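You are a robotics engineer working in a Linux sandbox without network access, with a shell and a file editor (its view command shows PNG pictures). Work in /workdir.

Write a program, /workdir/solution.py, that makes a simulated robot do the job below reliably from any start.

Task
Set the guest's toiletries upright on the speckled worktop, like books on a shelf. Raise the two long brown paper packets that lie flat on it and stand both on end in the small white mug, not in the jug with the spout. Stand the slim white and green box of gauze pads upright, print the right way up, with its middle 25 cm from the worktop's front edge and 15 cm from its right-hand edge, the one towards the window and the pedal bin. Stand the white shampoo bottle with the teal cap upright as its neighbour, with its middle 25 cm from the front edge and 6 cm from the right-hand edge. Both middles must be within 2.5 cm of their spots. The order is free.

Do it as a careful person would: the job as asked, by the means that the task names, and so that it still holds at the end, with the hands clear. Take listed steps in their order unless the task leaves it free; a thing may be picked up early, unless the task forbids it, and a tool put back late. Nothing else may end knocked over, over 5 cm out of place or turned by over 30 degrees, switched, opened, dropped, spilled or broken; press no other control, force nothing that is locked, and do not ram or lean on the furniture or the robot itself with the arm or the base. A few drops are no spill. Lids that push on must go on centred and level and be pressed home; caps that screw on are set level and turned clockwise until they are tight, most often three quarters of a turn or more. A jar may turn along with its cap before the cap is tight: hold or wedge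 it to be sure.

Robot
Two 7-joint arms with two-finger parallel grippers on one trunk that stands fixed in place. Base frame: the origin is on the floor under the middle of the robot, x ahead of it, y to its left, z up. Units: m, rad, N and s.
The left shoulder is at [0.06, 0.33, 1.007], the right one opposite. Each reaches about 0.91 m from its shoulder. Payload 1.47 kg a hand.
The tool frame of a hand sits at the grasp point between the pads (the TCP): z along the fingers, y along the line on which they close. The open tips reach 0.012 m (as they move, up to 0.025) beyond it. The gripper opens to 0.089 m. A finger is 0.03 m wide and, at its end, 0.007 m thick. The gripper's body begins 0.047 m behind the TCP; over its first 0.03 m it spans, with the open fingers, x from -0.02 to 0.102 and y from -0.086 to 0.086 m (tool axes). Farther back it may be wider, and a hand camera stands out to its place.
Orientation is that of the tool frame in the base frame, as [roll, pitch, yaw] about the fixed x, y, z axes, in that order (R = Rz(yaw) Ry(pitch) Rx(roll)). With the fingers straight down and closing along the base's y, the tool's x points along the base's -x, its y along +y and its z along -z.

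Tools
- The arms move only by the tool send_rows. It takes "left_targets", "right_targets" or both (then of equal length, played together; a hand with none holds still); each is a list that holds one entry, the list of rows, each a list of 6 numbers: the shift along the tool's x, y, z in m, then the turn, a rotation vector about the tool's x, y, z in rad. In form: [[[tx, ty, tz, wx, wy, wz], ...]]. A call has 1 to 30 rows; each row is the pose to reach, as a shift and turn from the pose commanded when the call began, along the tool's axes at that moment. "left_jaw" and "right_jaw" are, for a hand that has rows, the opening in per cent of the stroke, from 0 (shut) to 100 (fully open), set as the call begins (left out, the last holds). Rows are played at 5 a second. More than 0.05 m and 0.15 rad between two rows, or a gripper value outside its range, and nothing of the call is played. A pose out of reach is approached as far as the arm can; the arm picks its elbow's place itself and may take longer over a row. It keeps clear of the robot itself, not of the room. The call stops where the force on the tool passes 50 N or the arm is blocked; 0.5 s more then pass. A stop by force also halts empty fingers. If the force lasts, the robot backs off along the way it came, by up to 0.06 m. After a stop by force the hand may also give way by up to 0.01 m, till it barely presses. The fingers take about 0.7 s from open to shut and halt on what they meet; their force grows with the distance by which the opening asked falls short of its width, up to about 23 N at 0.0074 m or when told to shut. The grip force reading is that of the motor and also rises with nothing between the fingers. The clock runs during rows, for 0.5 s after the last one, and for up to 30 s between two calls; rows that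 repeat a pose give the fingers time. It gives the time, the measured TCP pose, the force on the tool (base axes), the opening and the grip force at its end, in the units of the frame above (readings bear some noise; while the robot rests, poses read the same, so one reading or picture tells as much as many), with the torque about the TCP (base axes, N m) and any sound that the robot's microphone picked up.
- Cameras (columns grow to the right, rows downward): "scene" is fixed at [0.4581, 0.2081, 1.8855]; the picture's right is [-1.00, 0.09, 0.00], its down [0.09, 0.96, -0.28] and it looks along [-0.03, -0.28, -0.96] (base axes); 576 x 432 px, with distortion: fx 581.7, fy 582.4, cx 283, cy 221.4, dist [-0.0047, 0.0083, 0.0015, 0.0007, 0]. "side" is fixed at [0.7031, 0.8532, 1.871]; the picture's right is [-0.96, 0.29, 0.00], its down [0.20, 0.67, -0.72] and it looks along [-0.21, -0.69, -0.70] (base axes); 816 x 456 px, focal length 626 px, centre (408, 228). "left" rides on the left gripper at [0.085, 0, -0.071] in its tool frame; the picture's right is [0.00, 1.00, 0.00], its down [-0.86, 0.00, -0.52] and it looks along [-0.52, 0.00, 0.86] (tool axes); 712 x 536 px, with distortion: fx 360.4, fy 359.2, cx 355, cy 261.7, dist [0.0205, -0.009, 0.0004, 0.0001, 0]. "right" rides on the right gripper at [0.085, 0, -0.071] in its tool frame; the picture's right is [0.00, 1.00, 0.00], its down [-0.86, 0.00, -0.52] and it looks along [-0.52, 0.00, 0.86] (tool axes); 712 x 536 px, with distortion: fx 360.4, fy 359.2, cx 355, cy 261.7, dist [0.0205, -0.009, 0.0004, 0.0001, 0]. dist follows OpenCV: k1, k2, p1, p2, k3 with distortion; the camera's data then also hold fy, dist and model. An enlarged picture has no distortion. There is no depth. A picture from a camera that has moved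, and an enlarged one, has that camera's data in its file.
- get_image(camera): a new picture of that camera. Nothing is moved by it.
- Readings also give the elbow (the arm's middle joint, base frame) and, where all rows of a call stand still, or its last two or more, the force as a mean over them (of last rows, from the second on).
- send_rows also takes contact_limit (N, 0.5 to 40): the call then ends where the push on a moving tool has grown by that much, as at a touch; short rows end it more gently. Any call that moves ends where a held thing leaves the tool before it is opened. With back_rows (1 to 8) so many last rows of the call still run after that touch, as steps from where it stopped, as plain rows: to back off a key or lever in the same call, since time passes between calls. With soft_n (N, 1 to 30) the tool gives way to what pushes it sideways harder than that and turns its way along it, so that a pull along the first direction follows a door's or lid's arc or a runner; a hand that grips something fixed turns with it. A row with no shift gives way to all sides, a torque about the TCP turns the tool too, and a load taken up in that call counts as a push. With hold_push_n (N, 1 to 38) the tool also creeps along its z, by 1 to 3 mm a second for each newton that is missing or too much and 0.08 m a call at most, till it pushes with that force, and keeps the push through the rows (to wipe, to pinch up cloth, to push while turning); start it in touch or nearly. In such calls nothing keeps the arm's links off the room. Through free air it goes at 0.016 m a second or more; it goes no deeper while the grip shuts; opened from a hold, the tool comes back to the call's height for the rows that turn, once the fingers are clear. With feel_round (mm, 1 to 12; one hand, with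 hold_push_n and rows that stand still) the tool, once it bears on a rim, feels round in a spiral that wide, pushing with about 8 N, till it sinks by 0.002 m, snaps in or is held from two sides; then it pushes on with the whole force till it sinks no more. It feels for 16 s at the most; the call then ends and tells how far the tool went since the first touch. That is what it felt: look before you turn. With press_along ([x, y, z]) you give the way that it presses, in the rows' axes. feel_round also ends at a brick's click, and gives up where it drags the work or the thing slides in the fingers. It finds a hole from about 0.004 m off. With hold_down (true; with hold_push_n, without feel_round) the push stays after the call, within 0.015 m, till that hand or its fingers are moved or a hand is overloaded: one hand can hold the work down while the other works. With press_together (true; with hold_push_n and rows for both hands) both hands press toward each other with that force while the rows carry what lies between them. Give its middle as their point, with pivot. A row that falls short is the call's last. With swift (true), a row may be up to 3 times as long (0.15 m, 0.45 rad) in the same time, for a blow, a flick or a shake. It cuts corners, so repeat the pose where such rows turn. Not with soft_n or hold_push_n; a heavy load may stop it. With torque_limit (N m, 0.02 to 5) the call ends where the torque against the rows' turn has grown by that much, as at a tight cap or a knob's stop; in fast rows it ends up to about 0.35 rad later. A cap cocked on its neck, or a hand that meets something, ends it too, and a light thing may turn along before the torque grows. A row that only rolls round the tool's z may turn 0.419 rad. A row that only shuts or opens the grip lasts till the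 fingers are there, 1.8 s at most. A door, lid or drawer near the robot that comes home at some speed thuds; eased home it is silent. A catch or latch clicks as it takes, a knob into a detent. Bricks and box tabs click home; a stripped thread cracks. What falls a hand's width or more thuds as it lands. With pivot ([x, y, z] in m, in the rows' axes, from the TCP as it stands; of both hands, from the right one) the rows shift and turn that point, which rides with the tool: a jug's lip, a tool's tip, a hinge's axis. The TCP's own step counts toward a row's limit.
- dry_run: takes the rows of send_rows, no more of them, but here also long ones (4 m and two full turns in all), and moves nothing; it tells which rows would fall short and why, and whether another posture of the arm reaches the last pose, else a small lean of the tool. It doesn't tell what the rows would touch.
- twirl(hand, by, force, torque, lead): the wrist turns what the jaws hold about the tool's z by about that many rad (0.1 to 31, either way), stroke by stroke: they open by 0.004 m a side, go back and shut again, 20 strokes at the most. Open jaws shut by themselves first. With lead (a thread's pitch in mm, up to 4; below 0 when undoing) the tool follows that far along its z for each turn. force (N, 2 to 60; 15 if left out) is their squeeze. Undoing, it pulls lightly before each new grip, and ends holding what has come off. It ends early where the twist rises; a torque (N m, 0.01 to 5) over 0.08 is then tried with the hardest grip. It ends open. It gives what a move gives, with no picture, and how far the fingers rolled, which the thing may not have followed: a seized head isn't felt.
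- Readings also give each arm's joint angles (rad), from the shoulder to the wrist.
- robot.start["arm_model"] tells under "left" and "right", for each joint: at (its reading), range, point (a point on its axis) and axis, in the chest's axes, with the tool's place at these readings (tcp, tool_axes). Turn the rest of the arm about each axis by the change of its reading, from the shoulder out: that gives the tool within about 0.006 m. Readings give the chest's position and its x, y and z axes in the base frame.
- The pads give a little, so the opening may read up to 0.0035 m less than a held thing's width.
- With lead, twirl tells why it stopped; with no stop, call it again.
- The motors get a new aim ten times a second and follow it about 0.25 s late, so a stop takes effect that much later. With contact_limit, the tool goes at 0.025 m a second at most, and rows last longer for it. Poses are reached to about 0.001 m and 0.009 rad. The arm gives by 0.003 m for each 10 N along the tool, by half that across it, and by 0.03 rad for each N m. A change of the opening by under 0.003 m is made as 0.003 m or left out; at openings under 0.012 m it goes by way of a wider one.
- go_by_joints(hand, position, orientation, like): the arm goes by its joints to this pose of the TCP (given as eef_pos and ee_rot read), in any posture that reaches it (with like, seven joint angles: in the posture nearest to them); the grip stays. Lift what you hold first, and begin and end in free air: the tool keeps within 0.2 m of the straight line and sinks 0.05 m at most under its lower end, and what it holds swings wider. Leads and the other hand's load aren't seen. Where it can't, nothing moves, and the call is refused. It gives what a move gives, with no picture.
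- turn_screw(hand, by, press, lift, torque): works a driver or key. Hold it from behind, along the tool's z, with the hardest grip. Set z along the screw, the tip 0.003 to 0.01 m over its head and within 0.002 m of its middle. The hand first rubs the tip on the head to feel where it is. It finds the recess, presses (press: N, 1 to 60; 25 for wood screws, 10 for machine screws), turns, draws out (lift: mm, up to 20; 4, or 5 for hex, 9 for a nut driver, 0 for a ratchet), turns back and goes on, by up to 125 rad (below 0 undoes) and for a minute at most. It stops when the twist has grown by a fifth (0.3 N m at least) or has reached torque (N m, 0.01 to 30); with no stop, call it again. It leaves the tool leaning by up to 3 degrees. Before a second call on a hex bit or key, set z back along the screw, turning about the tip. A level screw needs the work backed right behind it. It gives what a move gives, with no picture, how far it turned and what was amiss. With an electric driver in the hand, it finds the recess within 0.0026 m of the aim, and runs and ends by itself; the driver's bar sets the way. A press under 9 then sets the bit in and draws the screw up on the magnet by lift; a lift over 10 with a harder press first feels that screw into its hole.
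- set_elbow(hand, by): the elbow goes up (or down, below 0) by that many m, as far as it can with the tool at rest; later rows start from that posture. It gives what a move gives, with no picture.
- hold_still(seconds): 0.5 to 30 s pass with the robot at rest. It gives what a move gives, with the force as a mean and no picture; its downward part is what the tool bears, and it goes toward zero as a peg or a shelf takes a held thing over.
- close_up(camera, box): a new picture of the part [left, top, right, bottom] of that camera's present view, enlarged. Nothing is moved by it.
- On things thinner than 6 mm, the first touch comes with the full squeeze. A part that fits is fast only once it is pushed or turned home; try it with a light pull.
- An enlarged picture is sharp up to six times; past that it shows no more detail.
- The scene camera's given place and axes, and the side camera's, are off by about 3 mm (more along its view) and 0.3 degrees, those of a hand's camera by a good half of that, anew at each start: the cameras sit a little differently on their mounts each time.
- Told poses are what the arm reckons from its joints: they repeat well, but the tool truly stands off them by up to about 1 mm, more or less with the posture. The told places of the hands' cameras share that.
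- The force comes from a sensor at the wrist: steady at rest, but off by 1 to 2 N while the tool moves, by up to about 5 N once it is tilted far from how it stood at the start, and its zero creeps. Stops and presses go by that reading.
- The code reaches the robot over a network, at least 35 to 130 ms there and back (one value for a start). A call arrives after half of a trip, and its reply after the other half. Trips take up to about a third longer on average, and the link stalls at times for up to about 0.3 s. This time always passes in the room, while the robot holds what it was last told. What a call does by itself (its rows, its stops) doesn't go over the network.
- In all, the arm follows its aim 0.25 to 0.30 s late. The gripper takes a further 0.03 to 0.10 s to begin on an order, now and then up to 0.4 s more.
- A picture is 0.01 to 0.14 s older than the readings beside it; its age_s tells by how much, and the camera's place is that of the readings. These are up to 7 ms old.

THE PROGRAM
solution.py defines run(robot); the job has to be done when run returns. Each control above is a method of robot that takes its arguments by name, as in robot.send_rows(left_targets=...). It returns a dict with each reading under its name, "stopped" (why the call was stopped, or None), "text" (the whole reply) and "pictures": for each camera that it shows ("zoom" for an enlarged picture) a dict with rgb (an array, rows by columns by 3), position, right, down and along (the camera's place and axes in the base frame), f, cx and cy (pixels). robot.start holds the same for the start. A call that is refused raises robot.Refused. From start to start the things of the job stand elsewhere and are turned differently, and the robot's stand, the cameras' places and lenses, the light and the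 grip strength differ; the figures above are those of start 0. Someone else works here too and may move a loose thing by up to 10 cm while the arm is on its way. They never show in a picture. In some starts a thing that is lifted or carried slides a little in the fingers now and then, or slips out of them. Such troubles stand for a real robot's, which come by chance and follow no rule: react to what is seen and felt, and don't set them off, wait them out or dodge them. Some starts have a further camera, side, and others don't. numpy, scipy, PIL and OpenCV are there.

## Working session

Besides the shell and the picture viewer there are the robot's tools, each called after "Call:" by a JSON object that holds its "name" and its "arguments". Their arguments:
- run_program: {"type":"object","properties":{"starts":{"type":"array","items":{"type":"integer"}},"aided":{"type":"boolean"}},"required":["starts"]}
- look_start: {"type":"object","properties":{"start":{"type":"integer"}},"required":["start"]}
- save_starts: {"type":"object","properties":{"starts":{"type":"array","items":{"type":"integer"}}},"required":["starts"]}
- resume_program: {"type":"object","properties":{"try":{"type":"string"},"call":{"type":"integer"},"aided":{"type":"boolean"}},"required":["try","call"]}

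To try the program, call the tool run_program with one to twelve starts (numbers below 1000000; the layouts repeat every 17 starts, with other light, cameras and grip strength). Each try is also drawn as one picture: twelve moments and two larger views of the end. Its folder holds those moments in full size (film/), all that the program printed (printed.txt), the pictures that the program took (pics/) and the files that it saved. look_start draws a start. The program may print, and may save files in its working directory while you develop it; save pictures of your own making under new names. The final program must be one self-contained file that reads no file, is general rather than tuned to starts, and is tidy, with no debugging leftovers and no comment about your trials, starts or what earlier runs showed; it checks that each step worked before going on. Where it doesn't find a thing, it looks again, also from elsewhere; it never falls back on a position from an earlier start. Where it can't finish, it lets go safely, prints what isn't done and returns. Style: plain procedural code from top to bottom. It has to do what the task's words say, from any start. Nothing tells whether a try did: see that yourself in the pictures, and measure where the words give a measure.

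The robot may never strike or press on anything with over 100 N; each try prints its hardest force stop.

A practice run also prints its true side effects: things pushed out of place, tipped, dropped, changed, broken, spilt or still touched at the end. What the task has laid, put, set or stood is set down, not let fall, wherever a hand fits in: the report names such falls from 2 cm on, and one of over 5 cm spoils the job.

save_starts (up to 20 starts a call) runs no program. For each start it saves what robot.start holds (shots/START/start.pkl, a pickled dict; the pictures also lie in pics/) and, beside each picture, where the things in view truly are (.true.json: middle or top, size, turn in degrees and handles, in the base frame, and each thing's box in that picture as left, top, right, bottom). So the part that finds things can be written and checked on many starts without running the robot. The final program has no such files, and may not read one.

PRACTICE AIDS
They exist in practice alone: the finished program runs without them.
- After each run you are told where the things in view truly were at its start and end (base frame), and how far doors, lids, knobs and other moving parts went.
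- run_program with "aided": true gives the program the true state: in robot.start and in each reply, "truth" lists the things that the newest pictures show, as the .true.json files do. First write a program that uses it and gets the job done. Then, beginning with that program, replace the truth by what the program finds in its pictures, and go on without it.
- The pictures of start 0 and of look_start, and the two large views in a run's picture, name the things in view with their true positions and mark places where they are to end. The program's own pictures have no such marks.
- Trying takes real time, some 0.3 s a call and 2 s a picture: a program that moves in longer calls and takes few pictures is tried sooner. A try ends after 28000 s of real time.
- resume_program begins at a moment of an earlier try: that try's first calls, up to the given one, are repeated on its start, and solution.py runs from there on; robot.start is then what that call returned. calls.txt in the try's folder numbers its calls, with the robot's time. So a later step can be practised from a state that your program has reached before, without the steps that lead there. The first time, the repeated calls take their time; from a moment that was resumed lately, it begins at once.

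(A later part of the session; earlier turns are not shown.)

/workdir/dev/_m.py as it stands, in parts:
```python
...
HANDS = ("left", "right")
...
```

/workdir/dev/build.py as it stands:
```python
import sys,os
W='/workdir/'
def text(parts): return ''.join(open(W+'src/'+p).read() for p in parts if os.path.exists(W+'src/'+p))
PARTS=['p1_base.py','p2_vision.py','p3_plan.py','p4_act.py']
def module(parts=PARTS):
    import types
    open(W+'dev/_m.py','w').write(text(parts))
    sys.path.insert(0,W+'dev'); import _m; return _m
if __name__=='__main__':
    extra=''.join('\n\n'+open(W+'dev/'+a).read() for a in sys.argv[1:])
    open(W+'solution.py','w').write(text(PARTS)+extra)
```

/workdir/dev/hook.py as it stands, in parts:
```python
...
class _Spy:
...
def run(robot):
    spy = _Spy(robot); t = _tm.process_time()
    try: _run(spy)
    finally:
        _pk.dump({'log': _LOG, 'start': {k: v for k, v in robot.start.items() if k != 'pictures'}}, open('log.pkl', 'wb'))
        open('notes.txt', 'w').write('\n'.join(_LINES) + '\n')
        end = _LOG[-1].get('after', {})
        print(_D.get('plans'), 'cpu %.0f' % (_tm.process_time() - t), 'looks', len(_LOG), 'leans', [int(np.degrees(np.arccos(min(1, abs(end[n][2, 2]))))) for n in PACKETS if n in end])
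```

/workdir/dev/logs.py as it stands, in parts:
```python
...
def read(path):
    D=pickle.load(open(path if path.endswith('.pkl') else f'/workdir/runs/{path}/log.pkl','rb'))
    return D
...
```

Call:
{"name": "resume_program", "arguments": {"try": "030_start204", "call": 155}}

```text
start 204: the program crashed; ended at 262 s after 2 calls; force stops 0; side effects: none; picture: runs/032_start204/film.png
truly, at the start (base frame, m): dental kit packet middle [0.489, 0.103, 0.776], turned 92.0 degrees; mug middle [0.664, 0.041, 0.817], turned 100.0 degrees; comb packet middle [0.428, -0.065, 0.774], turned -106.0 degrees; shampoo bottle middle [0.356, -0.22, 0.867], turned -90.0 degrees; wash cupboard worktop top [0.609, -0.062, 0.77], turned -90.0 degrees; box of gauze pads middle [0.46, -0.155, 0.822], turned 0.0 degrees; shampoo bottle flip lid middle [0.356, -0.22, 0.97], turned to -0.0 degrees (shut 0.0, open 150.0); white jug middle [0.45, 0.242, 0.843], turned -60.0 degrees; kettle switch middle [0.613, 0.227, 0.808], turned to 0.0 degrees (shut 0.0, open 14.0); sponge middle [0.565, 0.25, 0.786]; kettle lid middle [0.711, 0.279, 0.985], turned to -0.0 degrees (shut 0.0, open 82.0); lid middle [0.8, 0.0, 1.036], turned -90.0 degrees; shower gel bottle flip lid middle [0.8, -0.25, 0.95], turned to -0.0 degrees (shut 0.0, open 150.0); kettle middle [0.71, 0.251, 0.884], turned -90.0 degrees
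truly, at the end (base frame, m): dental kit packet middle [0.543, 0.139, 0.776], turned 91.0 degrees; mug middle [0.665, 0.041, 0.817], turned 102.0 degrees; comb packet middle [0.694, 0.023, 0.871], turned 76.0 degrees; shampoo bottle middle [0.58, -0.227, 0.867], turned 1.0 degrees; wash cupboard worktop top [0.609, -0.062, 0.77], turned -90.0 degrees; box of gauze pads middle [0.581, -0.139, 0.822], turned 0.0 degrees; shampoo bottle flip lid middle [0.58, -0.228, 0.97], turned to -0.0 degrees (shut 0.0, open 150.0); white jug middle [0.45, 0.242, 0.843], turned -60.0 degrees; kettle lid middle [0.711, 0.279, 0.985], turned to -0.0 degrees (shut 0.0, open 82.0); nail brush middle [0.79, 0.145, 1.387], turned -10.0 degrees; body butter jar middle [0.79, 0.23, 1.395], turned -90.0 degrees
truly, parts that move: shampoo bottle flip lid turns from 0 (shut) to 150 (open) degrees: -0 at the start, -0 to -0 on the way, -0 at the end; kettle switch turns from 0 (shut) to 14 (open) degrees: 0 at the start, 0 to 0 on the way, 0 at the end; kettle lid turns from 0 (shut) to 82 (open) degrees: -0 at the start, -0 to -0 on the way, -0 at the end; shower gel bottle flip lid turns from 0 (shut) to 150 (open) degrees: -0 at the start, -0 to -0 on the way, -0 at the end; wash cupboard drawer slides from 0 (shut) to 415 (open) mm: 0 at the start, 0 to 0 on the way, 0 at the end; top drawer unit drawer slides from 0 (shut) to 415 (open) mm: 0 at the start, 0 to 0 on the way, 0 at the end
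Traceback (most recent call last):
  File "solution.py", line 1477, in run
    try: _run(spy)
         ~~~~^^^^^
  File "solution.py", line 1354, in run
    survey(S, hand, stuck > 0)
    ~~~~~~^^^^^^^^^^^^^^^^^^^^
  File "solution.py", line 1223, in survey
    views.append(take_view(S, hand))
                 ~~~~~~~~~^^^^^^^^^
  File "solution.py", line 1395, in take_view
    v = _take_view(S, hand); v['hand'] = hand; v['truth'] = _D['truth']; v['call'] = S['robot'].n
  File "solution.py", line 455, in take_view
    mount = np.linalg.inv(tool_of({"now": first}, hand)) @ camera_pose(first["pictures"][hand])
                                                                       ~~~~~~~~~~~~~~~~~^^^^^^
KeyError: 'left'

During handling of the above exception, another exception occurred:

Traceback (most recent call last):
  File "solution.py", line 1481, in run
    end = _LOG[-1].get('after', {})
          ~~~~^^^^
IndexError: list index out of range
```

```bash
cd /workdir/dev; python - <<'E'
s=open('hook.py').read()
s=s.replace("    spy = _Spy(robot); t = _tm.process_time()\n","    spy = _Spy(robot); t = _tm.process_time()\n    if 'left' not in (spy.start.get('pictures') or {}) or 'right' not in spy.start['pictures']:\n        spy.start = {**spy.start, 'pictures': {h: robot.get_image(camera=h)['pictures'][h] for h in HANDS}}\n")
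open('hook.py','w').write(s)
E
python build.py hook.py
```

```text
(no output)
```

Call:
{"name": "resume_program", "arguments": {"try": "030_start204", "call": 155}}

```text
start 204: the program ran to its end; ended at 342 s after 52 calls; force stops 0; side effects: none; picture: runs/033_start204/film.png
truly, at the start (base frame, m): dental kit packet middle [0.489, 0.103, 0.776], turned 92.0 degrees; mug middle [0.664, 0.041, 0.817], turned 100.0 degrees; comb packet middle [0.428, -0.065, 0.774], turned -106.0 degrees; shampoo bottle middle [0.356, -0.22, 0.867], turned -90.0 degrees; wash cupboard worktop top [0.609, -0.062, 0.77], turned -90.0 degrees; box of gauze pads middle [0.46, -0.155, 0.822], turned 0.0 degrees; shampoo bottle flip lid middle [0.356, -0.22, 0.97], turned to -0.0 degrees (shut 0.0, open 150.0); white jug middle [0.45, 0.242, 0.843], turned -60.0 degrees; kettle switch middle [0.613, 0.227, 0.808], turned to 0.0 degrees (shut 0.0, open 14.0); sponge middle [0.565, 0.25, 0.786]; kettle lid middle [0.711, 0.279, 0.985], turned to -0.0 degrees (shut 0.0, open 82.0); lid middle [0.8, 0.0, 1.036], turned -90.0 degrees; shower gel bottle flip lid middle [0.8, -0.25, 0.95], turned to -0.0 degrees (shut 0.0, open 150.0); kettle middle [0.71, 0.251, 0.884], turned -90.0 degrees
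truly, at the end (base frame, m): dental kit packet middle [0.639, 0.021, 0.874], turned 97.0 degrees; mug middle [0.665, 0.041, 0.817], turned 102.0 degrees; comb packet middle [0.695, 0.023, 0.871], turned 76.0 degrees; shampoo bottle middle [0.58, -0.227, 0.867], turned 1.0 degrees; wash cupboard worktop top [0.609, -0.062, 0.77], turned -90.0 degrees; box of gauze pads middle [0.581, -0.139, 0.822], turned 0.0 degrees; shampoo bottle flip lid middle [0.58, -0.228, 0.97], turned to -0.0 degrees (shut 0.0, open 150.0); white jug middle [0.45, 0.242, 0.843], turned -60.0 degrees; kettle lid middle [0.711, 0.279, 0.985], turned to -0.0 degrees (shut 0.0, open 82.0)
truly, parts that move: shampoo bottle flip lid turns from 0 (shut) to 150 (open) degrees: -0 at the start, -0 to -0 on the way, -0 at the end; kettle switch turns from 0 (shut) to 14 (open) degrees: 0 at the start, 0 to 0 on the way, 0 at the end; kettle lid turns from 0 (shut) to 82 (open) degrees: -0 at the start, -0 to -0 on the way, -0 at the end; shower gel bottle flip lid turns from 0 (shut) to 150 (open) degrees: -0 at the start, -0 to -0 on the way, -0 at the end; top drawer unit drawer slides from 0 (shut) to 415 (open) mm: 0 at the start, 0 to 0 on the way, 0 at the end; wash cupboard drawer slides from 0 (shut) to 415 (open) mm: 0 at the start, 0 to 0 on the way, 0 at the end
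Both packets stand in the mug, box and bottle on their spots.
['packet 1', 'none'] cpu 21 looks 8 leans [7, 6]
```

```bash
cd /workdir; cat runs/033_start204/notes.txt; sed -n '/^def slide_clear/,/^def carry_paths/p' src/p3_plan.py; sed -n 1,25p src/p3_plan.py
```

```text
   S4 0 call 12 packet 2 lean6in (0.72,78)
PLAN call 12 packet 1:left az92/-0->2/-92 spare=False 0s
   w 1 call 17 
   w 2 call 20 
   w 3 call 24 packet 1 (0.66,53)
 take True 0.0384 10.9 call 25
   w 4 call 28 
   w 5 call 31 
  stop 33 send_rows stopped in row 27 (left hand): the force on the tool changed by as much as  | [[0.624, 0.0204, 0.8973]]
 set_down True dz 0.0035 F [1.6, 1.0, -0.2] open 0.0384 call 33
   w 6 call 35 H:packet 1 (0.56,25)
 stands_well True bottom 0.0074 off [0.002 0.008]
   S4 7 call 50 packet 1 lean7in (0.69,87) | packet 2 lean7in (0.67,52)
PLAN none
def slide_clear(S, name, grasp):
    """The least slide along the worktop after which a lying thing can rise freely: it may lie under a handle."""
    thing, body, solids = grasp["thing"], thing_spheres(name), obstacles(S, name)
    least = min(gap_along(thing, body, solids), 0.006) - 0.002
    for length, angle in () if grasp["stands"] else grid(np.arange(0, 0.07, 0.02), np.arange(12) * np.pi / 6):
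        slide = length * heading(angle)
        across = line(thing, shifted(thing, slide), 0.01)
        rise = line(across[-1], shifted(thing, slide + 0.14 * Z), 0.01)
        if (gap_along(across, body, solids) > least and gap_along(rise, body, solids) > 0.008
                and gap_along(across @ grasp["on"], hand_spheres(grasp["width"]), solids) > 0.002):
            return slide
    return np.zeros(3)


def carry_paths(S, name, thing, place, on, long_way, low):


# ---------------------------------------------------------------- planning

# By kind and whether it stands: tilts of the gripper from upright (degrees; above 0 the camera is on its upper
# side), places of the grip along the thing, and how far the TCP stays short of its axis. The best come first.
GRIPS = {
    ("packet", False): ((45, 35, 25, -35, -20, 10, 0), (0.025, 0.04, 0.055, 0.07), (0,)),
    ("packet", True): ((45, -45, 60, -60, 25, -25), (0.06, 0.04, 0.075), (0,)),
    ("box", True): ((0, 20, -20, 40), (0.028,), (0, 0.012)),
    ("box", False): ((45, 35, 25, -45, -25, 0), (0.01, 0.025, -0.025), (0,)),
    ("bottle", True): ((60, -45, 70, -55, 50), (0.02, 0.028), (0.013,)),
    ("bottle", False): ((35, 45, 20, -35, -20, 0), (-0.01, 0.01, -0.04), (0,)),
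}
# Where a packet's foot goes, from the mug's axis, and its lean in degrees; above 0 is away from the hand.
FEET = ((0.0265, 1.8), (-0.0265, -1.8), (-0.02, 8), (0, 10))
PLAY = {"packet": 0.013, "box": 0.016, "bottle": 0.02}   # between each open finger and the thing
TIGHT_PLAY = 0.006                                       # the same where room is short
FREE_HEIGHT = 0.24                                       # over the worktop, above all that stands on it
NEAT = 0.7                                               # places that cost more are a last resort
LIFTS = (0.03, 0.05, 0.08, 0.14, 0.24)                   # how high over the worktop a thing may be carried
HALF_TURNS = [pose((0, 0, 0), np.diag(signs)) for signs in ((1, 1, 1), (-1, -1, 1), (1, -1, -1), (-1, 1, -1))]


def other_hand(hand):
```

View /workdir/runs/033_start204/film.png

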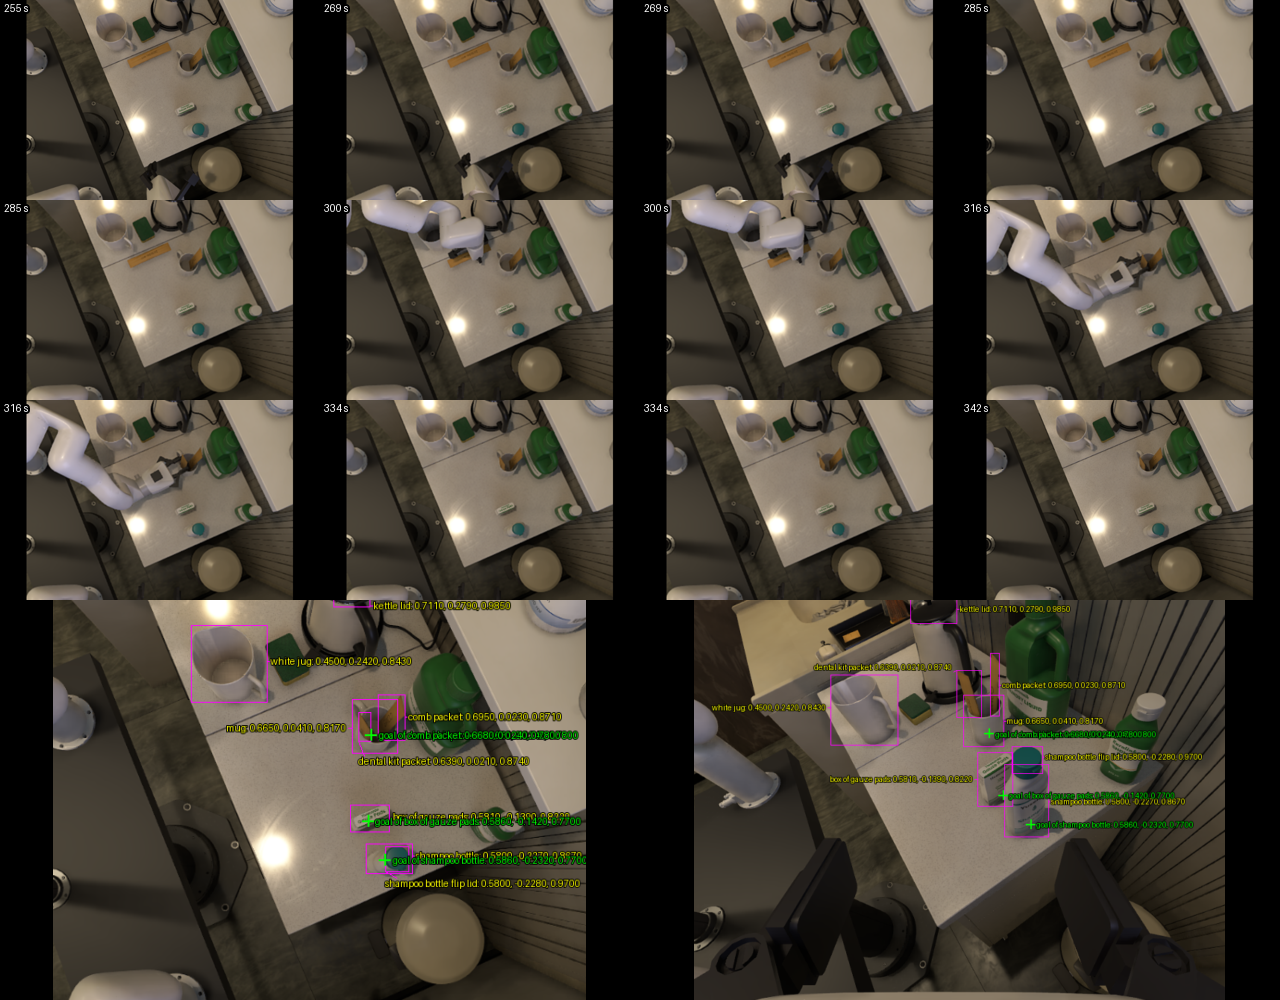

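```bash
cd /workdir/dev; python build.py; cd ..; awk 'length>120' solution.py | wc -l; grep -c "_Spy\|pickle" solution.py; python -m pyflakes solution.py 2>&1 | head; cp solution.py dev/final_candidate_4.py
```

```text
0
0
python3.13: No module named pyflakes
```

Call:
{"name": "run_program", "arguments": {"starts": [209,210,211,212,213,214,215,216,217,218]}}

```text
start 209: the program ran to its end; ended at 292 s after 167 calls; force stops 0; side effects: none; picture: runs/034_start209/film.png
truly, at the start (base frame, m): dental kit packet middle [0.445, 0.102, 0.776], turned -91.0 degrees; mug middle [0.661, -0.006, 0.817], turned 18.0 degrees; comb packet middle [0.46, 0.01, 0.774], turned -90.0 degrees; shampoo bottle middle [0.466, -0.204, 0.867], turned -90.0 degrees; wash cupboard worktop top [0.609, -0.062, 0.77], turned -90.0 degrees; box of gauze pads middle [0.467, -0.045, 0.822], turned 0.0 degrees; shampoo bottle flip lid middle [0.466, -0.204, 0.97], turned to -0.0 degrees (shut 0.0, open 150.0); white jug middle [0.45, 0.242, 0.843], turned -60.0 degrees; sponge middle [0.565, 0.25, 0.786]; kettle switch middle [0.613, 0.227, 0.808], turned to 0.0 degrees (shut 0.0, open 14.0); kettle lid middle [0.711, 0.279, 0.985], turned to -0.0 degrees (shut 0.0, open 82.0); shower gel bottle flip lid middle [0.8, -0.25, 0.95], turned to -0.0 degrees (shut 0.0, open 150.0); kettle middle [0.71, 0.251, 0.884], turned -90.0 degrees; lid middle [0.8, 0.0, 1.036], turned -90.0 degrees
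truly, at the end (base frame, m): dental kit packet middle [0.672, -0.002, 0.874], turned 106.0 degrees; mug middle [0.661, -0.006, 0.817], turned 18.0 degrees; comb packet middle [0.615, -0.004, 0.872], turned 75.0 degrees; shampoo bottle middle [0.582, -0.232, 0.867], turned -179.0 degrees; wash cupboard worktop top [0.609, -0.062, 0.77], turned -90.0 degrees; box of gauze pads middle [0.582, -0.14, 0.822], turned 0.0 degrees; shampoo bottle flip lid middle [0.582, -0.232, 0.97], turned to -0.0 degrees (shut 0.0, open 150.0); white jug middle [0.45, 0.242, 0.843], turned -60.0 degrees; kettle lid middle [0.711, 0.279, 0.985], turned to -0.0 degrees (shut 0.0, open 82.0)
truly, parts that move: shampoo bottle flip lid turns from 0 (shut) to 150 (open) degrees: -0 at the start, -0 to -0 on the way, -0 at the end; kettle switch turns from 0 (shut) to 14 (open) degrees: 0 at the start, 0 to 0 on the way, 0 at the end; kettle lid turns from 0 (shut) to 82 (open) degrees: -0 at the start, -0 to -0 on the way, -0 at the end; shower gel bottle flip lid turns from 0 (shut) to 150 (open) degrees: -0 at the start, -0 to -0 on the way, -0 at the end; wash cupboard drawer slides from 0 (shut) to 415 (open) mm: 0 at the start, 0 to 0 on the way, 0 at the end; top drawer unit drawer slides from 0 (shut) to 415 (open) mm: 0 at the start, 0 to 0 on the way, 0 at the end
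Both packets stand in the mug, box and bottle on their spots.

start 210: the program ran to its end; ended at 294 s after 170 calls; force stops 0; side effects: none; picture: runs/034_start210/film.png
truly, at the start (base frame, m): dental kit packet middle [0.46, 0.16, 0.776], turned -90.0 degrees; mug middle [0.673, 0.1, 0.817], turned -175.0 degrees; comb packet middle [0.404, 0.044, 0.774], turned 131.0 degrees; shampoo bottle middle [0.483, -0.15, 0.867], turned -90.0 degrees; wash cupboard worktop top [0.609, -0.012, 0.77], turned -90.0 degrees; box of gauze pads middle [0.426, -0.081, 0.822], turned 0.0 degrees; shampoo bottle flip lid middle [0.483, -0.15, 0.97], turned to -0.0 degrees (shut 0.0, open 150.0); white jug middle [0.45, 0.292, 0.843], turned -60.0 degrees; kettle switch middle [0.613, 0.277, 0.808], turned to 0.0 degrees (shut 0.0, open 14.0); kettle lid middle [0.711, 0.329, 0.985], turned to -0.0 degrees (shut 0.0, open 82.0); sponge middle [0.565, 0.3, 0.786]; lid middle [0.8, 0.05, 1.036], turned -90.0 degrees
truly, at the end (base frame, m): dental kit packet middle [0.681, 0.096, 0.867], turned 120.0 degrees; mug middle [0.673, 0.1, 0.817], turned -175.0 degrees; comb packet middle [0.666, 0.095, 0.859], turned -76.0 degrees; shampoo bottle middle [0.579, -0.181, 0.867], turned -178.0 degrees; wash cupboard worktop top [0.609, -0.012, 0.77], turned -90.0 degrees; box of gauze pads middle [0.582, -0.09, 0.822], turned 0.0 degrees; shampoo bottle flip lid middle [0.579, -0.18, 0.97], turned to -0.0 degrees (shut 0.0, open 150.0); white jug middle [0.45, 0.292, 0.843], turned -60.0 degrees; kettle lid middle [0.711, 0.329, 0.985], turned to -0.0 degrees (shut 0.0, open 82.0)
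truly, parts that move: shampoo bottle flip lid turns from 0 (shut) to 150 (open) degrees: -0 at the start, -0 to -0 on the way, -0 at the end; kettle switch turns from 0 (shut) to 14 (open) degrees: 0 at the start, 0 to 0 on the way, 0 at the end; kettle lid turns from 0 (shut) to 82 (open) degrees: -0 at the start, -0 to -0 on the way, -0 at the end; shower gel bottle flip lid turns from 0 (shut) to 150 (open) degrees: -0 at the start, -0 to -0 on the way, -0 at the end; wash cupboard drawer slides from 0 (shut) to 415 (open) mm: 0 at the start, 0 to 0 on the way, 0 at the end; top drawer unit drawer slides from 0 (shut) to 415 (open) mm: 0 at the start, 0 to 0 on the way, 0 at the end
Both packets stand in the mug, box and bottle on their spots.

start 211: the program ran to its end; ended at 301 s after 172 calls; force stops 0; side effects: none; picture: runs/034_start211/film.png
truly, at the start (base frame, m): dental kit packet middle [0.46, 0.16, 0.776], turned -90.0 degrees; mug middle [0.668, 0.121, 0.817], turned 1.0 degrees; comb packet middle [0.488, 0.029, 0.774], turned -180.0 degrees; shampoo bottle middle [0.357, -0.183, 0.867], turned -90.0 degrees; wash cupboard worktop top [0.609, -0.012, 0.77], turned -90.0 degrees; box of gauze pads middle [0.417, -0.119, 0.822], turned 0.0 degrees; shampoo bottle flip lid middle [0.357, -0.183, 0.97], turned to -0.0 degrees (shut 0.0, open 150.0); white jug middle [0.45, 0.292, 0.843], turned -60.0 degrees; lid middle [0.8, 0.05, 1.036], turned -90.0 degrees; kettle lid middle [0.711, 0.329, 0.985], turned to -0.0 degrees (shut 0.0, open 82.0)
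truly, at the end (base frame, m): dental kit packet middle [0.626, 0.105, 0.874], turned 123.0 degrees; mug middle [0.668, 0.121, 0.817], turned 1.0 degrees; comb packet middle [0.678, 0.13, 0.872], turned 106.0 degrees; shampoo bottle middle [0.585, -0.182, 0.867], turned -1.0 degrees; wash cupboard worktop top [0.609, -0.012, 0.77], turned -90.0 degrees; box of gauze pads middle [0.584, -0.091, 0.822], turned 179.0 degrees; shampoo bottle flip lid middle [0.585, -0.183, 0.97], turned to -0.0 degrees (shut 0.0, open 150.0); white jug middle [0.45, 0.292, 0.843], turned -60.0 degrees; kettle lid middle [0.711, 0.329, 0.985], turned to -0.0 degrees (shut 0.0, open 82.0)
truly, parts that move: shampoo bottle flip lid turns from 0 (shut) to 150 (open) degrees: -0 at the start, -0 to 0.1 on the way, -0 at the end; kettle lid turns from 0 (shut) to 82 (open) degrees: -0 at the start, -0 to -0 on the way, -0 at the end; kettle switch turns from 0 (shut) to 14 (open) degrees: 0 at the start, 0 to 0 on the way, 0 at the end; shower gel bottle flip lid turns from 0 (shut) to 150 (open) degrees: -0 at the start, -0 to -0 on the way, -0 at the end; wash cupboard drawer slides from 0 (shut) to 415 (open) mm: 0 at the start, 0 to 0 on the way, 0 at the end; spray bottle trigger turns from 0 (shut) to 20 (open) degrees: -0 at the start, -0 to -0 on the way, -0 at the end; top drawer unit drawer slides from 0 (shut) to 415 (open) mm: 0 at the start, 0 to 0 on the way, 0 at the end
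Both packets stand in the mug, box and bottle on their spots.

start 212: the program ran to its end; ended at 366 s after 204 calls; force stops 0; side effects: none; picture: runs/034_start212/film.png
truly, at the start (base frame, m): dental kit packet middle [0.46, 0.16, 0.776], turned -90.0 degrees; mug middle [0.646, 0.029, 0.817], turned 118.0 degrees; comb packet middle [0.426, 0.003, 0.774], turned -98.0 degrees; shampoo bottle middle [0.501, -0.157, 0.867], turned -90.0 degrees; wash cupboard worktop top [0.609, -0.012, 0.77], turned -90.0 degrees; box of gauze pads middle [0.434, -0.079, 0.822], turned 0.0 degrees; shampoo bottle flip lid middle [0.501, -0.157, 0.97], turned to -0.0 degrees (shut 0.0, open 150.0); white jug middle [0.45, 0.292, 0.843], turned -60.0 degrees; kettle lid middle [0.711, 0.329, 0.985], turned to -0.0 degrees (shut 0.0, open 82.0); lid middle [0.8, 0.05, 1.036], turned -90.0 degrees
truly, at the end (base frame, m): dental kit packet middle [0.681, 0.022, 0.874], turned 107.0 degrees; mug middle [0.645, 0.029, 0.817], turned 119.0 degrees; comb packet middle [0.625, 0.008, 0.872], turned 101.0 degrees; shampoo bottle middle [0.581, -0.181, 0.867], turned 174.0 degrees; wash cupboard worktop top [0.609, -0.012, 0.77], turned -90.0 degrees; box of gauze pads middle [0.582, -0.091, 0.822], turned -179.0 degrees; shampoo bottle flip lid middle [0.581, -0.181, 0.97], turned to -0.0 degrees (shut 0.0, open 150.0); white jug middle [0.45, 0.292, 0.843], turned -60.0 degrees; kettle lid middle [0.711, 0.329, 0.985], turned to -0.0 degrees (shut 0.0, open 82.0)
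truly, parts that move: shampoo bottle flip lid turns from 0 (shut) to 150 (open) degrees: -0 at the start, -0 to -0 on the way, -0 at the end; kettle lid turns from 0 (shut) to 82 (open) degrees: -0 at the start, -0 to -0 on the way, -0 at the end; kettle switch turns from 0 (shut) to 14 (open) degrees: 0 at the start, 0 to 0 on the way, 0 at the end; shower gel bottle flip lid turns from 0 (shut) to 150 (open) degrees: -0 at the start, -0 to -0 on the way, -0 at the end; wash cupboard drawer slides from 0 (shut) to 415 (open) mm: 0 at the start, 0 to 0 on the way, 0 at the end; top drawer unit drawer slides from 0 (shut) to 415 (open) mm: 0 at the start, 0 to 0 on the way, 0 at the end; spray bottle trigger turns from 0 (shut) to 20 (open) degrees: -0 at the start, -0 to -0 on the way, -0 at the end
Both packets stand in the mug, box and bottle on their spots.

start 213: the program ran to its end; ended at 412 s after 225 calls; force stops 0; side effects: none; picture: runs/034_start213/film.png
truly, at the start (base frame, m): dental kit packet middle [0.41, 0.21, 0.776], turned -90.0 degrees; mug middle [0.64, 0.06, 0.817], turned 87.0 degrees; comb packet middle [0.392, 0.122, 0.774], turned 106.0 degrees; shampoo bottle middle [0.408, -0.111, 0.867], turned -90.0 degrees; wash cupboard worktop top [0.559, 0.038, 0.77], turned -90.0 degrees; box of gauze pads middle [0.402, -0.002, 0.822], turned 0.0 degrees; shampoo bottle flip lid middle [0.408, -0.111, 0.97], turned to -0.0 degrees (shut 0.0, open 150.0); white jug middle [0.4, 0.342, 0.843], turned -60.0 degrees; kettle lid middle [0.661, 0.379, 0.985], turned to -0.0 degrees (shut 0.0, open 82.0); kettle switch middle [0.563, 0.327, 0.808], turned to 0.0 degrees (shut 0.0, open 14.0); sponge middle [0.515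, 0.35, 0.786]; lid middle [0.75, 0.1, 1.036], turned -90.0 degrees; kettle middle [0.66, 0.351, 0.884], turned -90.0 degrees
truly, at the end (base frame, m): dental kit packet middle [0.611, 0.031, 0.872], turned 113.0 degrees; mug middle [0.64, 0.06, 0.817], turned 87.0 degrees; comb packet middle [0.66, 0.063, 0.872], turned -44.0 degrees; shampoo bottle middle [0.534, -0.129, 0.867], turned -178.0 degrees; wash cupboard worktop top [0.559, 0.038, 0.77], turned -90.0 degrees; box of gauze pads middle [0.527, -0.031, 0.822], turned -179.0 degrees; shampoo bottle flip lid middle [0.534, -0.128, 0.97], turned to -0.0 degrees (shut 0.0, open 150.0); white jug middle [0.4, 0.342, 0.843], turned -60.0 degrees; kettle lid middle [0.661, 0.379, 0.985], turned to -0.0 degrees (shut 0.0, open 82.0)
truly, parts that move: shampoo bottle flip lid turns from 0 (shut) to 150 (open) degrees: -0 at the start, -0 to -0 on the way, -0 at the end; kettle lid turns from 0 (shut) to 82 (open) degrees: -0 at the start, -0 to -0 on the way, -0 at the end; kettle switch turns from 0 (shut) to 14 (open) degrees: 0 at the start, 0 to 0 on the way, 0 at the end; shower gel bottle flip lid turns from 0 (shut) to 150 (open) degrees: -0 at the start, -0 to -0 on the way, -0 at the end; wash cupboard drawer slides from 0 (shut) to 415 (open) mm: 0 at the start, 0 to 0 on the way, 0 at the end; top drawer unit drawer slides from 0 (shut) to 415 (open) mm: 0 at the start, 0 to 0 on the way, 0 at the end
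Both packets stand in the mug, box and bottle on their spots.

start 214: the program ran to its end; ended at 286 s after 166 calls; force stops 0; side effects: none; picture: runs/034_start214/film.png
truly, at the start (base frame, m): dental kit packet middle [0.46, 0.16, 0.776], turned -90.0 degrees; mug middle [0.655, 0.088, 0.817], turned -98.0 degrees; comb packet middle [0.529, -0.145, 0.774], turned -133.0 degrees; shampoo bottle middle [0.365, -0.15, 0.867], turned -90.0 degrees; wash cupboard worktop top [0.609, -0.012, 0.77], turned -90.0 degrees; box of gauze pads middle [0.463, 0.01, 0.822], turned 0.0 degrees; shampoo bottle flip lid middle [0.365, -0.15, 0.97], turned to -0.0 degrees (shut 0.0, open 150.0); white jug middle [0.45, 0.292, 0.843], turned -60.0 degrees; sponge middle [0.565, 0.3, 0.786]; kettle switch middle [0.613, 0.277, 0.808], turned to 0.0 degrees (shut 0.0, open 14.0); kettle lid middle [0.711, 0.329, 0.985], turned to -0.0 degrees (shut 0.0, open 82.0); kettle middle [0.71, 0.301, 0.884], turned -90.0 degrees
truly, at the end (base frame, m): dental kit packet middle [0.684, 0.119, 0.874], turned 119.0 degrees; mug middle [0.655, 0.088, 0.817], turned -98.0 degrees; comb packet middle [0.628, 0.099, 0.872], turned 104.0 degrees; shampoo bottle middle [0.583, -0.182, 0.867], turned -176.0 degrees; wash cupboard worktop top [0.609, -0.012, 0.77], turned -90.0 degrees; box of gauze pads middle [0.584, -0.091, 0.822], turned -1.0 degrees; shampoo bottle flip lid middle [0.583, -0.182, 0.97], turned to -0.0 degrees (shut 0.0, open 150.0); white jug middle [0.45, 0.292, 0.843], turned -60.0 degrees; kettle lid middle [0.711, 0.329, 0.985], turned to -0.0 degrees (shut 0.0, open 82.0)
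truly, parts that move: shampoo bottle flip lid turns from 0 (shut) to 150 (open) degrees: -0 at the start, -0 to -0 on the way, -0 at the end; kettle switch turns from 0 (shut) to 14 (open) degrees: 0 at the start, 0 to 0 on the way, 0 at the end; kettle lid turns from 0 (shut) to 82 (open) degrees: -0 at the start, -0 to -0 on the way, -0 at the end; shower gel bottle flip lid turns from 0 (shut) to 150 (open) degrees: -0 at the start, -0 to -0 on the way, -0 at the end; wash cupboard drawer slides from 0 (shut) to 415 (open) mm: 0 at the start, 0 to 0 on the way, 0 at the end; top drawer unit drawer slides from 0 (shut) to 415 (open) mm: 0 at the start, 0 to 0 on the way, 0 at the end; spray bottle trigger turns from 0 (shut) to 20 (open) degrees: -0 at the start, -0 to -0 on the way, -0 at the end
Both packets stand in the mug, box and bottle on their spots.

start 215: the program ran to its end; ended at 296 s after 170 calls; force stops 0; side effects: none; picture: runs/034_start215/film.png
truly, at the start (base frame, m): dental kit packet middle [0.41, 0.16, 0.776], turned -90.0 degrees; mug middle [0.456, 0.063, 0.817], turned 149.0 degrees; comb packet middle [0.551, -0.054, 0.774], turned 85.0 degrees; shampoo bottle middle [0.306, -0.152, 0.867], turned -90.0 degrees; wash cupboard worktop top [0.559, -0.012, 0.77], turned -90.0 degrees; box of gauze pads middle [0.38, -0.171, 0.822], turned 0.0 degrees; shampoo bottle flip lid middle [0.306, -0.152, 0.97], turned to -0.0 degrees (shut 0.0, open 150.0); white jug middle [0.4, 0.292, 0.843], turned -60.0 degrees; lid middle [0.75, 0.05, 1.036], turned -90.0 degrees; kettle lid middle [0.661, 0.329, 0.985], turned to -0.0 degrees (shut 0.0, open 82.0); shower gel bottle flip lid middle [0.75, -0.2, 0.95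], turned to -0.0 degrees (shut 0.0, open 150.0); kettle switch middle [0.563, 0.277, 0.808], turned to 0.0 degrees (shut 0.0, open 14.0); sponge middle [0.515, 0.3, 0.786]; shower gel bottle middle [0.75, -0.2, 0.858], turned -80.0 degrees; kettle middle [0.66, 0.301, 0.884], turned -90.0 degrees
truly, at the end (base frame, m): dental kit packet middle [0.501, 0.055, 0.873], turned 96.0 degrees; mug middle [0.456, 0.063, 0.817], turned 149.0 degrees; comb packet middle [0.445, 0.045, 0.872], turned -78.0 degrees; shampoo bottle middle [0.534, -0.184, 0.867], turned -1.0 degrees; wash cupboard worktop top [0.559, -0.012, 0.77], turned -90.0 degrees; box of gauze pads middle [0.527, -0.104, 0.822], turned -179.0 degrees; shampoo bottle flip lid middle [0.534, -0.184, 0.97], turned to -0.0 degrees (shut 0.0, open 150.0); white jug middle [0.4, 0.292, 0.843], turned -60.0 degrees; kettle lid middle [0.661, 0.329, 0.985], turned to -0.0 degrees (shut 0.0, open 82.0)
truly, parts that move: shampoo bottle flip lid turns from 0 (shut) to 150 (open) degrees: -0 at the start, -0 to -0 on the way, -0 at the end; kettle lid turns from 0 (shut) to 82 (open) degrees: -0 at the start, -0 to -0 on the way, -0 at the end; shower gel bottle flip lid turns from 0 (shut) to 150 (open) degrees: -0 at the start, -0 to -0 on the way, -0 at the end; kettle switch turns from 0 (shut) to 14 (open) degrees: 0 at the start, 0 to 0 on the way, 0 at the end; spray bottle trigger turns from 0 (shut) to 20 (open) degrees: -0 at the start, -0 to -0 on the way, -0 at the end; wash cupboard drawer slides from 0 (shut) to 415 (open) mm: 0 at the start, 0 to 0 on the way, 0 at the end; top drawer unit drawer slides from 0 (shut) to 415 (open) mm: 0 at the start, 0 to 0 on the way, 0 at the end
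Both packets stand in the mug, box and bottle on their spots.

start 216: the program ran to its end; ended at 326 s after 197 calls; force stops 0; side effects: none; picture: runs/034_start216/film.png
truly, at the start (base frame, m): dental kit packet middle [0.452, 0.14, 0.776], turned -91.0 degrees; mug middle [0.671, 0.064, 0.817], turned -165.0 degrees; comb packet middle [0.531, 0.001, 0.774], turned 13.0 degrees; shampoo bottle middle [0.489, -0.188, 0.867], turned -90.0 degrees; wash cupboard worktop top [0.609, -0.012, 0.77], turned -90.0 degrees; box of gauze pads middle [0.432, 0.013, 0.822], turned 0.0 degrees; shampoo bottle flip lid middle [0.489, -0.188, 0.97], turned to -0.0 degrees (shut 0.0, open 150.0); white jug middle [0.45, 0.292, 0.843], turned -60.0 degrees; sponge middle [0.565, 0.3, 0.786]; kettle switch middle [0.613, 0.278, 0.808], turned to 0.0 degrees (shut 0.0, open 14.0); kettle lid middle [0.711, 0.33, 0.985], turned to -0.0 degrees (shut 0.0, open 82.0); lid middle [0.8, 0.05, 1.036], turned -90.0 degrees; kettle middle [0.71, 0.302, 0.884], turned -90.0 degrees
truly, at the end (base frame, m): dental kit packet middle [0.662, 0.058, 0.874], turned 109.0 degrees; mug middle [0.671, 0.064, 0.817], turned -165.0 degrees; comb packet middle [0.718, 0.069, 0.871], turned -89.0 degrees; shampoo bottle middle [0.58, -0.179, 0.867], turned -177.0 degrees; wash cupboard worktop top [0.609, -0.012, 0.77], turned -90.0 degrees; box of gauze pads middle [0.577, -0.077, 0.822], turned -1.0 degrees; shampoo bottle flip lid middle [0.58, -0.179, 0.97], turned to -0.0 degrees (shut 0.0, open 150.0); white jug middle [0.45, 0.292, 0.843], turned -60.0 degrees; kettle lid middle [0.711, 0.33, 0.985], turned to -0.0 degrees (shut 0.0, open 82.0)
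truly, parts that move: shampoo bottle flip lid turns from 0 (shut) to 150 (open) degrees: -0 at the start, -0 to -0 on the way, -0 at the end; kettle switch turns from 0 (shut) to 14 (open) degrees: 0 at the start, 0 to 0 on the way, 0 at the end; kettle lid turns from 0 (shut) to 82 (open) degrees: -0 at the start, -0 to -0 on the way, -0 at the end; shower gel bottle flip lid turns from 0 (shut) to 150 (open) degrees: -0 at the start, -0 to -0 on the way, -0 at the end; wash cupboard drawer slides from 0 (shut) to 415 (open) mm: 0 at the start, 0 to 0 on the way, 0 at the end; spray bottle trigger turns from 0 (shut) to 20 (open) degrees: -0 at the start, -0 to -0 on the way, -0 at the end; top drawer unit drawer slides from 0 (shut) to 415 (open) mm: 0 at the start, 0 to 0 on the way, 0 at the end
Both packets stand in the mug, box and bottle on their spots.

start 217: the program ran to its end; ended at 338 s after 200 calls; force stops 0; side effects: none; picture: runs/034_start217/film.png
truly, at the start (base frame, m): dental kit packet middle [0.442, 0.137, 0.776], turned -93.0 degrees; mug middle [0.639, 0.04, 0.817], turned 139.0 degrees; comb packet middle [0.46, 0.06, 0.774], turned -90.0 degrees; shampoo bottle middle [0.473, -0.18, 0.867], turned -90.0 degrees; wash cupboard worktop top [0.609, -0.012, 0.77], turned -90.0 degrees; box of gauze pads middle [0.44, -0.093, 0.822], turned 0.0 degrees; shampoo bottle flip lid middle [0.473, -0.18, 0.97], turned to -0.0 degrees (shut 0.0, open 150.0); white jug middle [0.45, 0.292, 0.843], turned -60.0 degrees; kettle lid middle [0.711, 0.329, 0.985], turned to -0.0 degrees (shut 0.0, open 82.0); kettle switch middle [0.613, 0.277, 0.808], turned to 0.0 degrees (shut 0.0, open 14.0); sponge middle [0.565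, 0.3, 0.786]; kettle middle [0.71, 0.301, 0.884], turned -90.0 degrees; lid middle [0.8, 0.05, 1.036], turned -90.0 degrees; kettle base middle [0.71, 0.333, 0.781], turned -90.0 degrees; laundry detergent middle [0.8, 0.05, 0.911], turned -90.0 degrees
truly, at the end (base frame, m): dental kit packet middle [0.681, 0.038, 0.874], turned 109.0 degrees; mug middle [0.639, 0.04, 0.817], turned 139.0 degrees; comb packet middle [0.625, 0.021, 0.872], turned 104.0 degrees; shampoo bottle middle [0.582, -0.178, 0.867], turned -177.0 degrees; wash cupboard worktop top [0.609, -0.012, 0.77], turned -90.0 degrees; box of gauze pads middle [0.582, -0.088, 0.822], turned 0.0 degrees; shampoo bottle flip lid middle [0.583, -0.178, 0.97], turned to -0.0 degrees (shut 0.0, open 150.0); white jug middle [0.45, 0.292, 0.843], turned -60.0 degrees; kettle lid middle [0.711, 0.329, 0.985], turned to -0.0 degrees (shut 0.0, open 82.0)
truly, parts that move: shampoo bottle flip lid turns from 0 (shut) to 150 (open) degrees: -0 at the start, -0 to -0 on the way, -0 at the end; kettle lid turns from 0 (shut) to 82 (open) degrees: -0 at the start, -0 to -0 on the way, -0 at the end; kettle switch turns from 0 (shut) to 14 (open) degrees: 0 at the start, 0 to 0 on the way, 0 at the end; shower gel bottle flip lid turns from 0 (shut) to 150 (open) degrees: -0 at the start, -0 to -0 on the way, -0 at the end; wash cupboard drawer slides from 0 (shut) to 415 (open) mm: 0 at the start, 0 to 0 on the way, 0 at the end; top drawer unit drawer slides from 0 (shut) to 415 (open) mm: 0 at the start, 0 to 0 on the way, 0 at the end
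Both packets stand in the mug, box and bottle on their spots.

start 218: the program ran to its end; ended at 290 s after 169 calls; force stops 0; side effects: none; picture: runs/034_start218/film.png
truly, at the start (base frame, m): dental kit packet middle [0.417, 0.084, 0.776], turned -67.0 degrees; mug middle [0.681, 0.1, 0.817], turned -113.0 degrees; comb packet middle [0.581, -0.04, 0.774], turned 108.0 degrees; shampoo bottle middle [0.528, -0.153, 0.867], turned -90.0 degrees; wash cupboard worktop top [0.609, -0.012, 0.77], turned -90.0 degrees; box of gauze pads middle [0.41, -0.092, 0.822], turned 0.0 degrees; shampoo bottle flip lid middle [0.528, -0.153, 0.97], turned to -0.0 degrees (shut 0.0, open 150.0); white jug middle [0.45, 0.292, 0.843], turned -60.0 degrees; shower gel bottle flip lid middle [0.8, -0.2, 0.95], turned to -0.0 degrees (shut 0.0, open 150.0); kettle lid middle [0.711, 0.329, 0.985], turned to -0.0 degrees (shut 0.0, open 82.0); lid middle [0.8, 0.05, 1.036], turned -90.0 degrees
truly, at the end (base frame, m): dental kit packet middle [0.717, 0.126, 0.873], turned 107.0 degrees; mug middle [0.682, 0.101, 0.817], turned -112.0 degrees; comb packet middle [0.662, 0.106, 0.872], turned -63.0 degrees; shampoo bottle middle [0.576, -0.176, 0.867], turned -179.0 degrees; wash cupboard worktop top [0.609, -0.012, 0.77], turned -90.0 degrees; box of gauze pads middle [0.577, -0.083, 0.822], turned 1.0 degrees; shampoo bottle flip lid middle [0.576, -0.176, 0.97], turned to -0.0 degrees (shut 0.0, open 150.0); white jug middle [0.45, 0.292, 0.843], turned -60.0 degrees; kettle lid middle [0.711, 0.329, 0.985], turned to -0.0 degrees (shut 0.0, open 82.0)
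truly, parts that move: shampoo bottle flip lid turns from 0 (shut) to 150 (open) degrees: -0 at the start, -0 to -0 on the way, -0 at the end; shower gel bottle flip lid turns from 0 (shut) to 150 (open) degrees: -0 at the start, -0 to -0 on the way, -0 at the end; kettle lid turns from 0 (shut) to 82 (open) degrees: -0 at the start, -0 to -0 on the way, -0 at the end; kettle switch turns from 0 (shut) to 14 (open) degrees: 0 at the start, 0 to 0 on the way, 0 at the end; wash cupboard drawer slides from 0 (shut) to 415 (open) mm: 0 at the start, 0 to 0 on the way, 0 at the end; top drawer unit drawer slides from 0 (shut) to 415 (open) mm: 0 at the start, 0 to 0 on the way, 0 at the end; spray bottle trigger turns from 0 (shut) to 20 (open) degrees: -0 at the start, -0 to -0 on the way, -0 at the end
Both packets stand in the mug, box and bottle on their spots.
```

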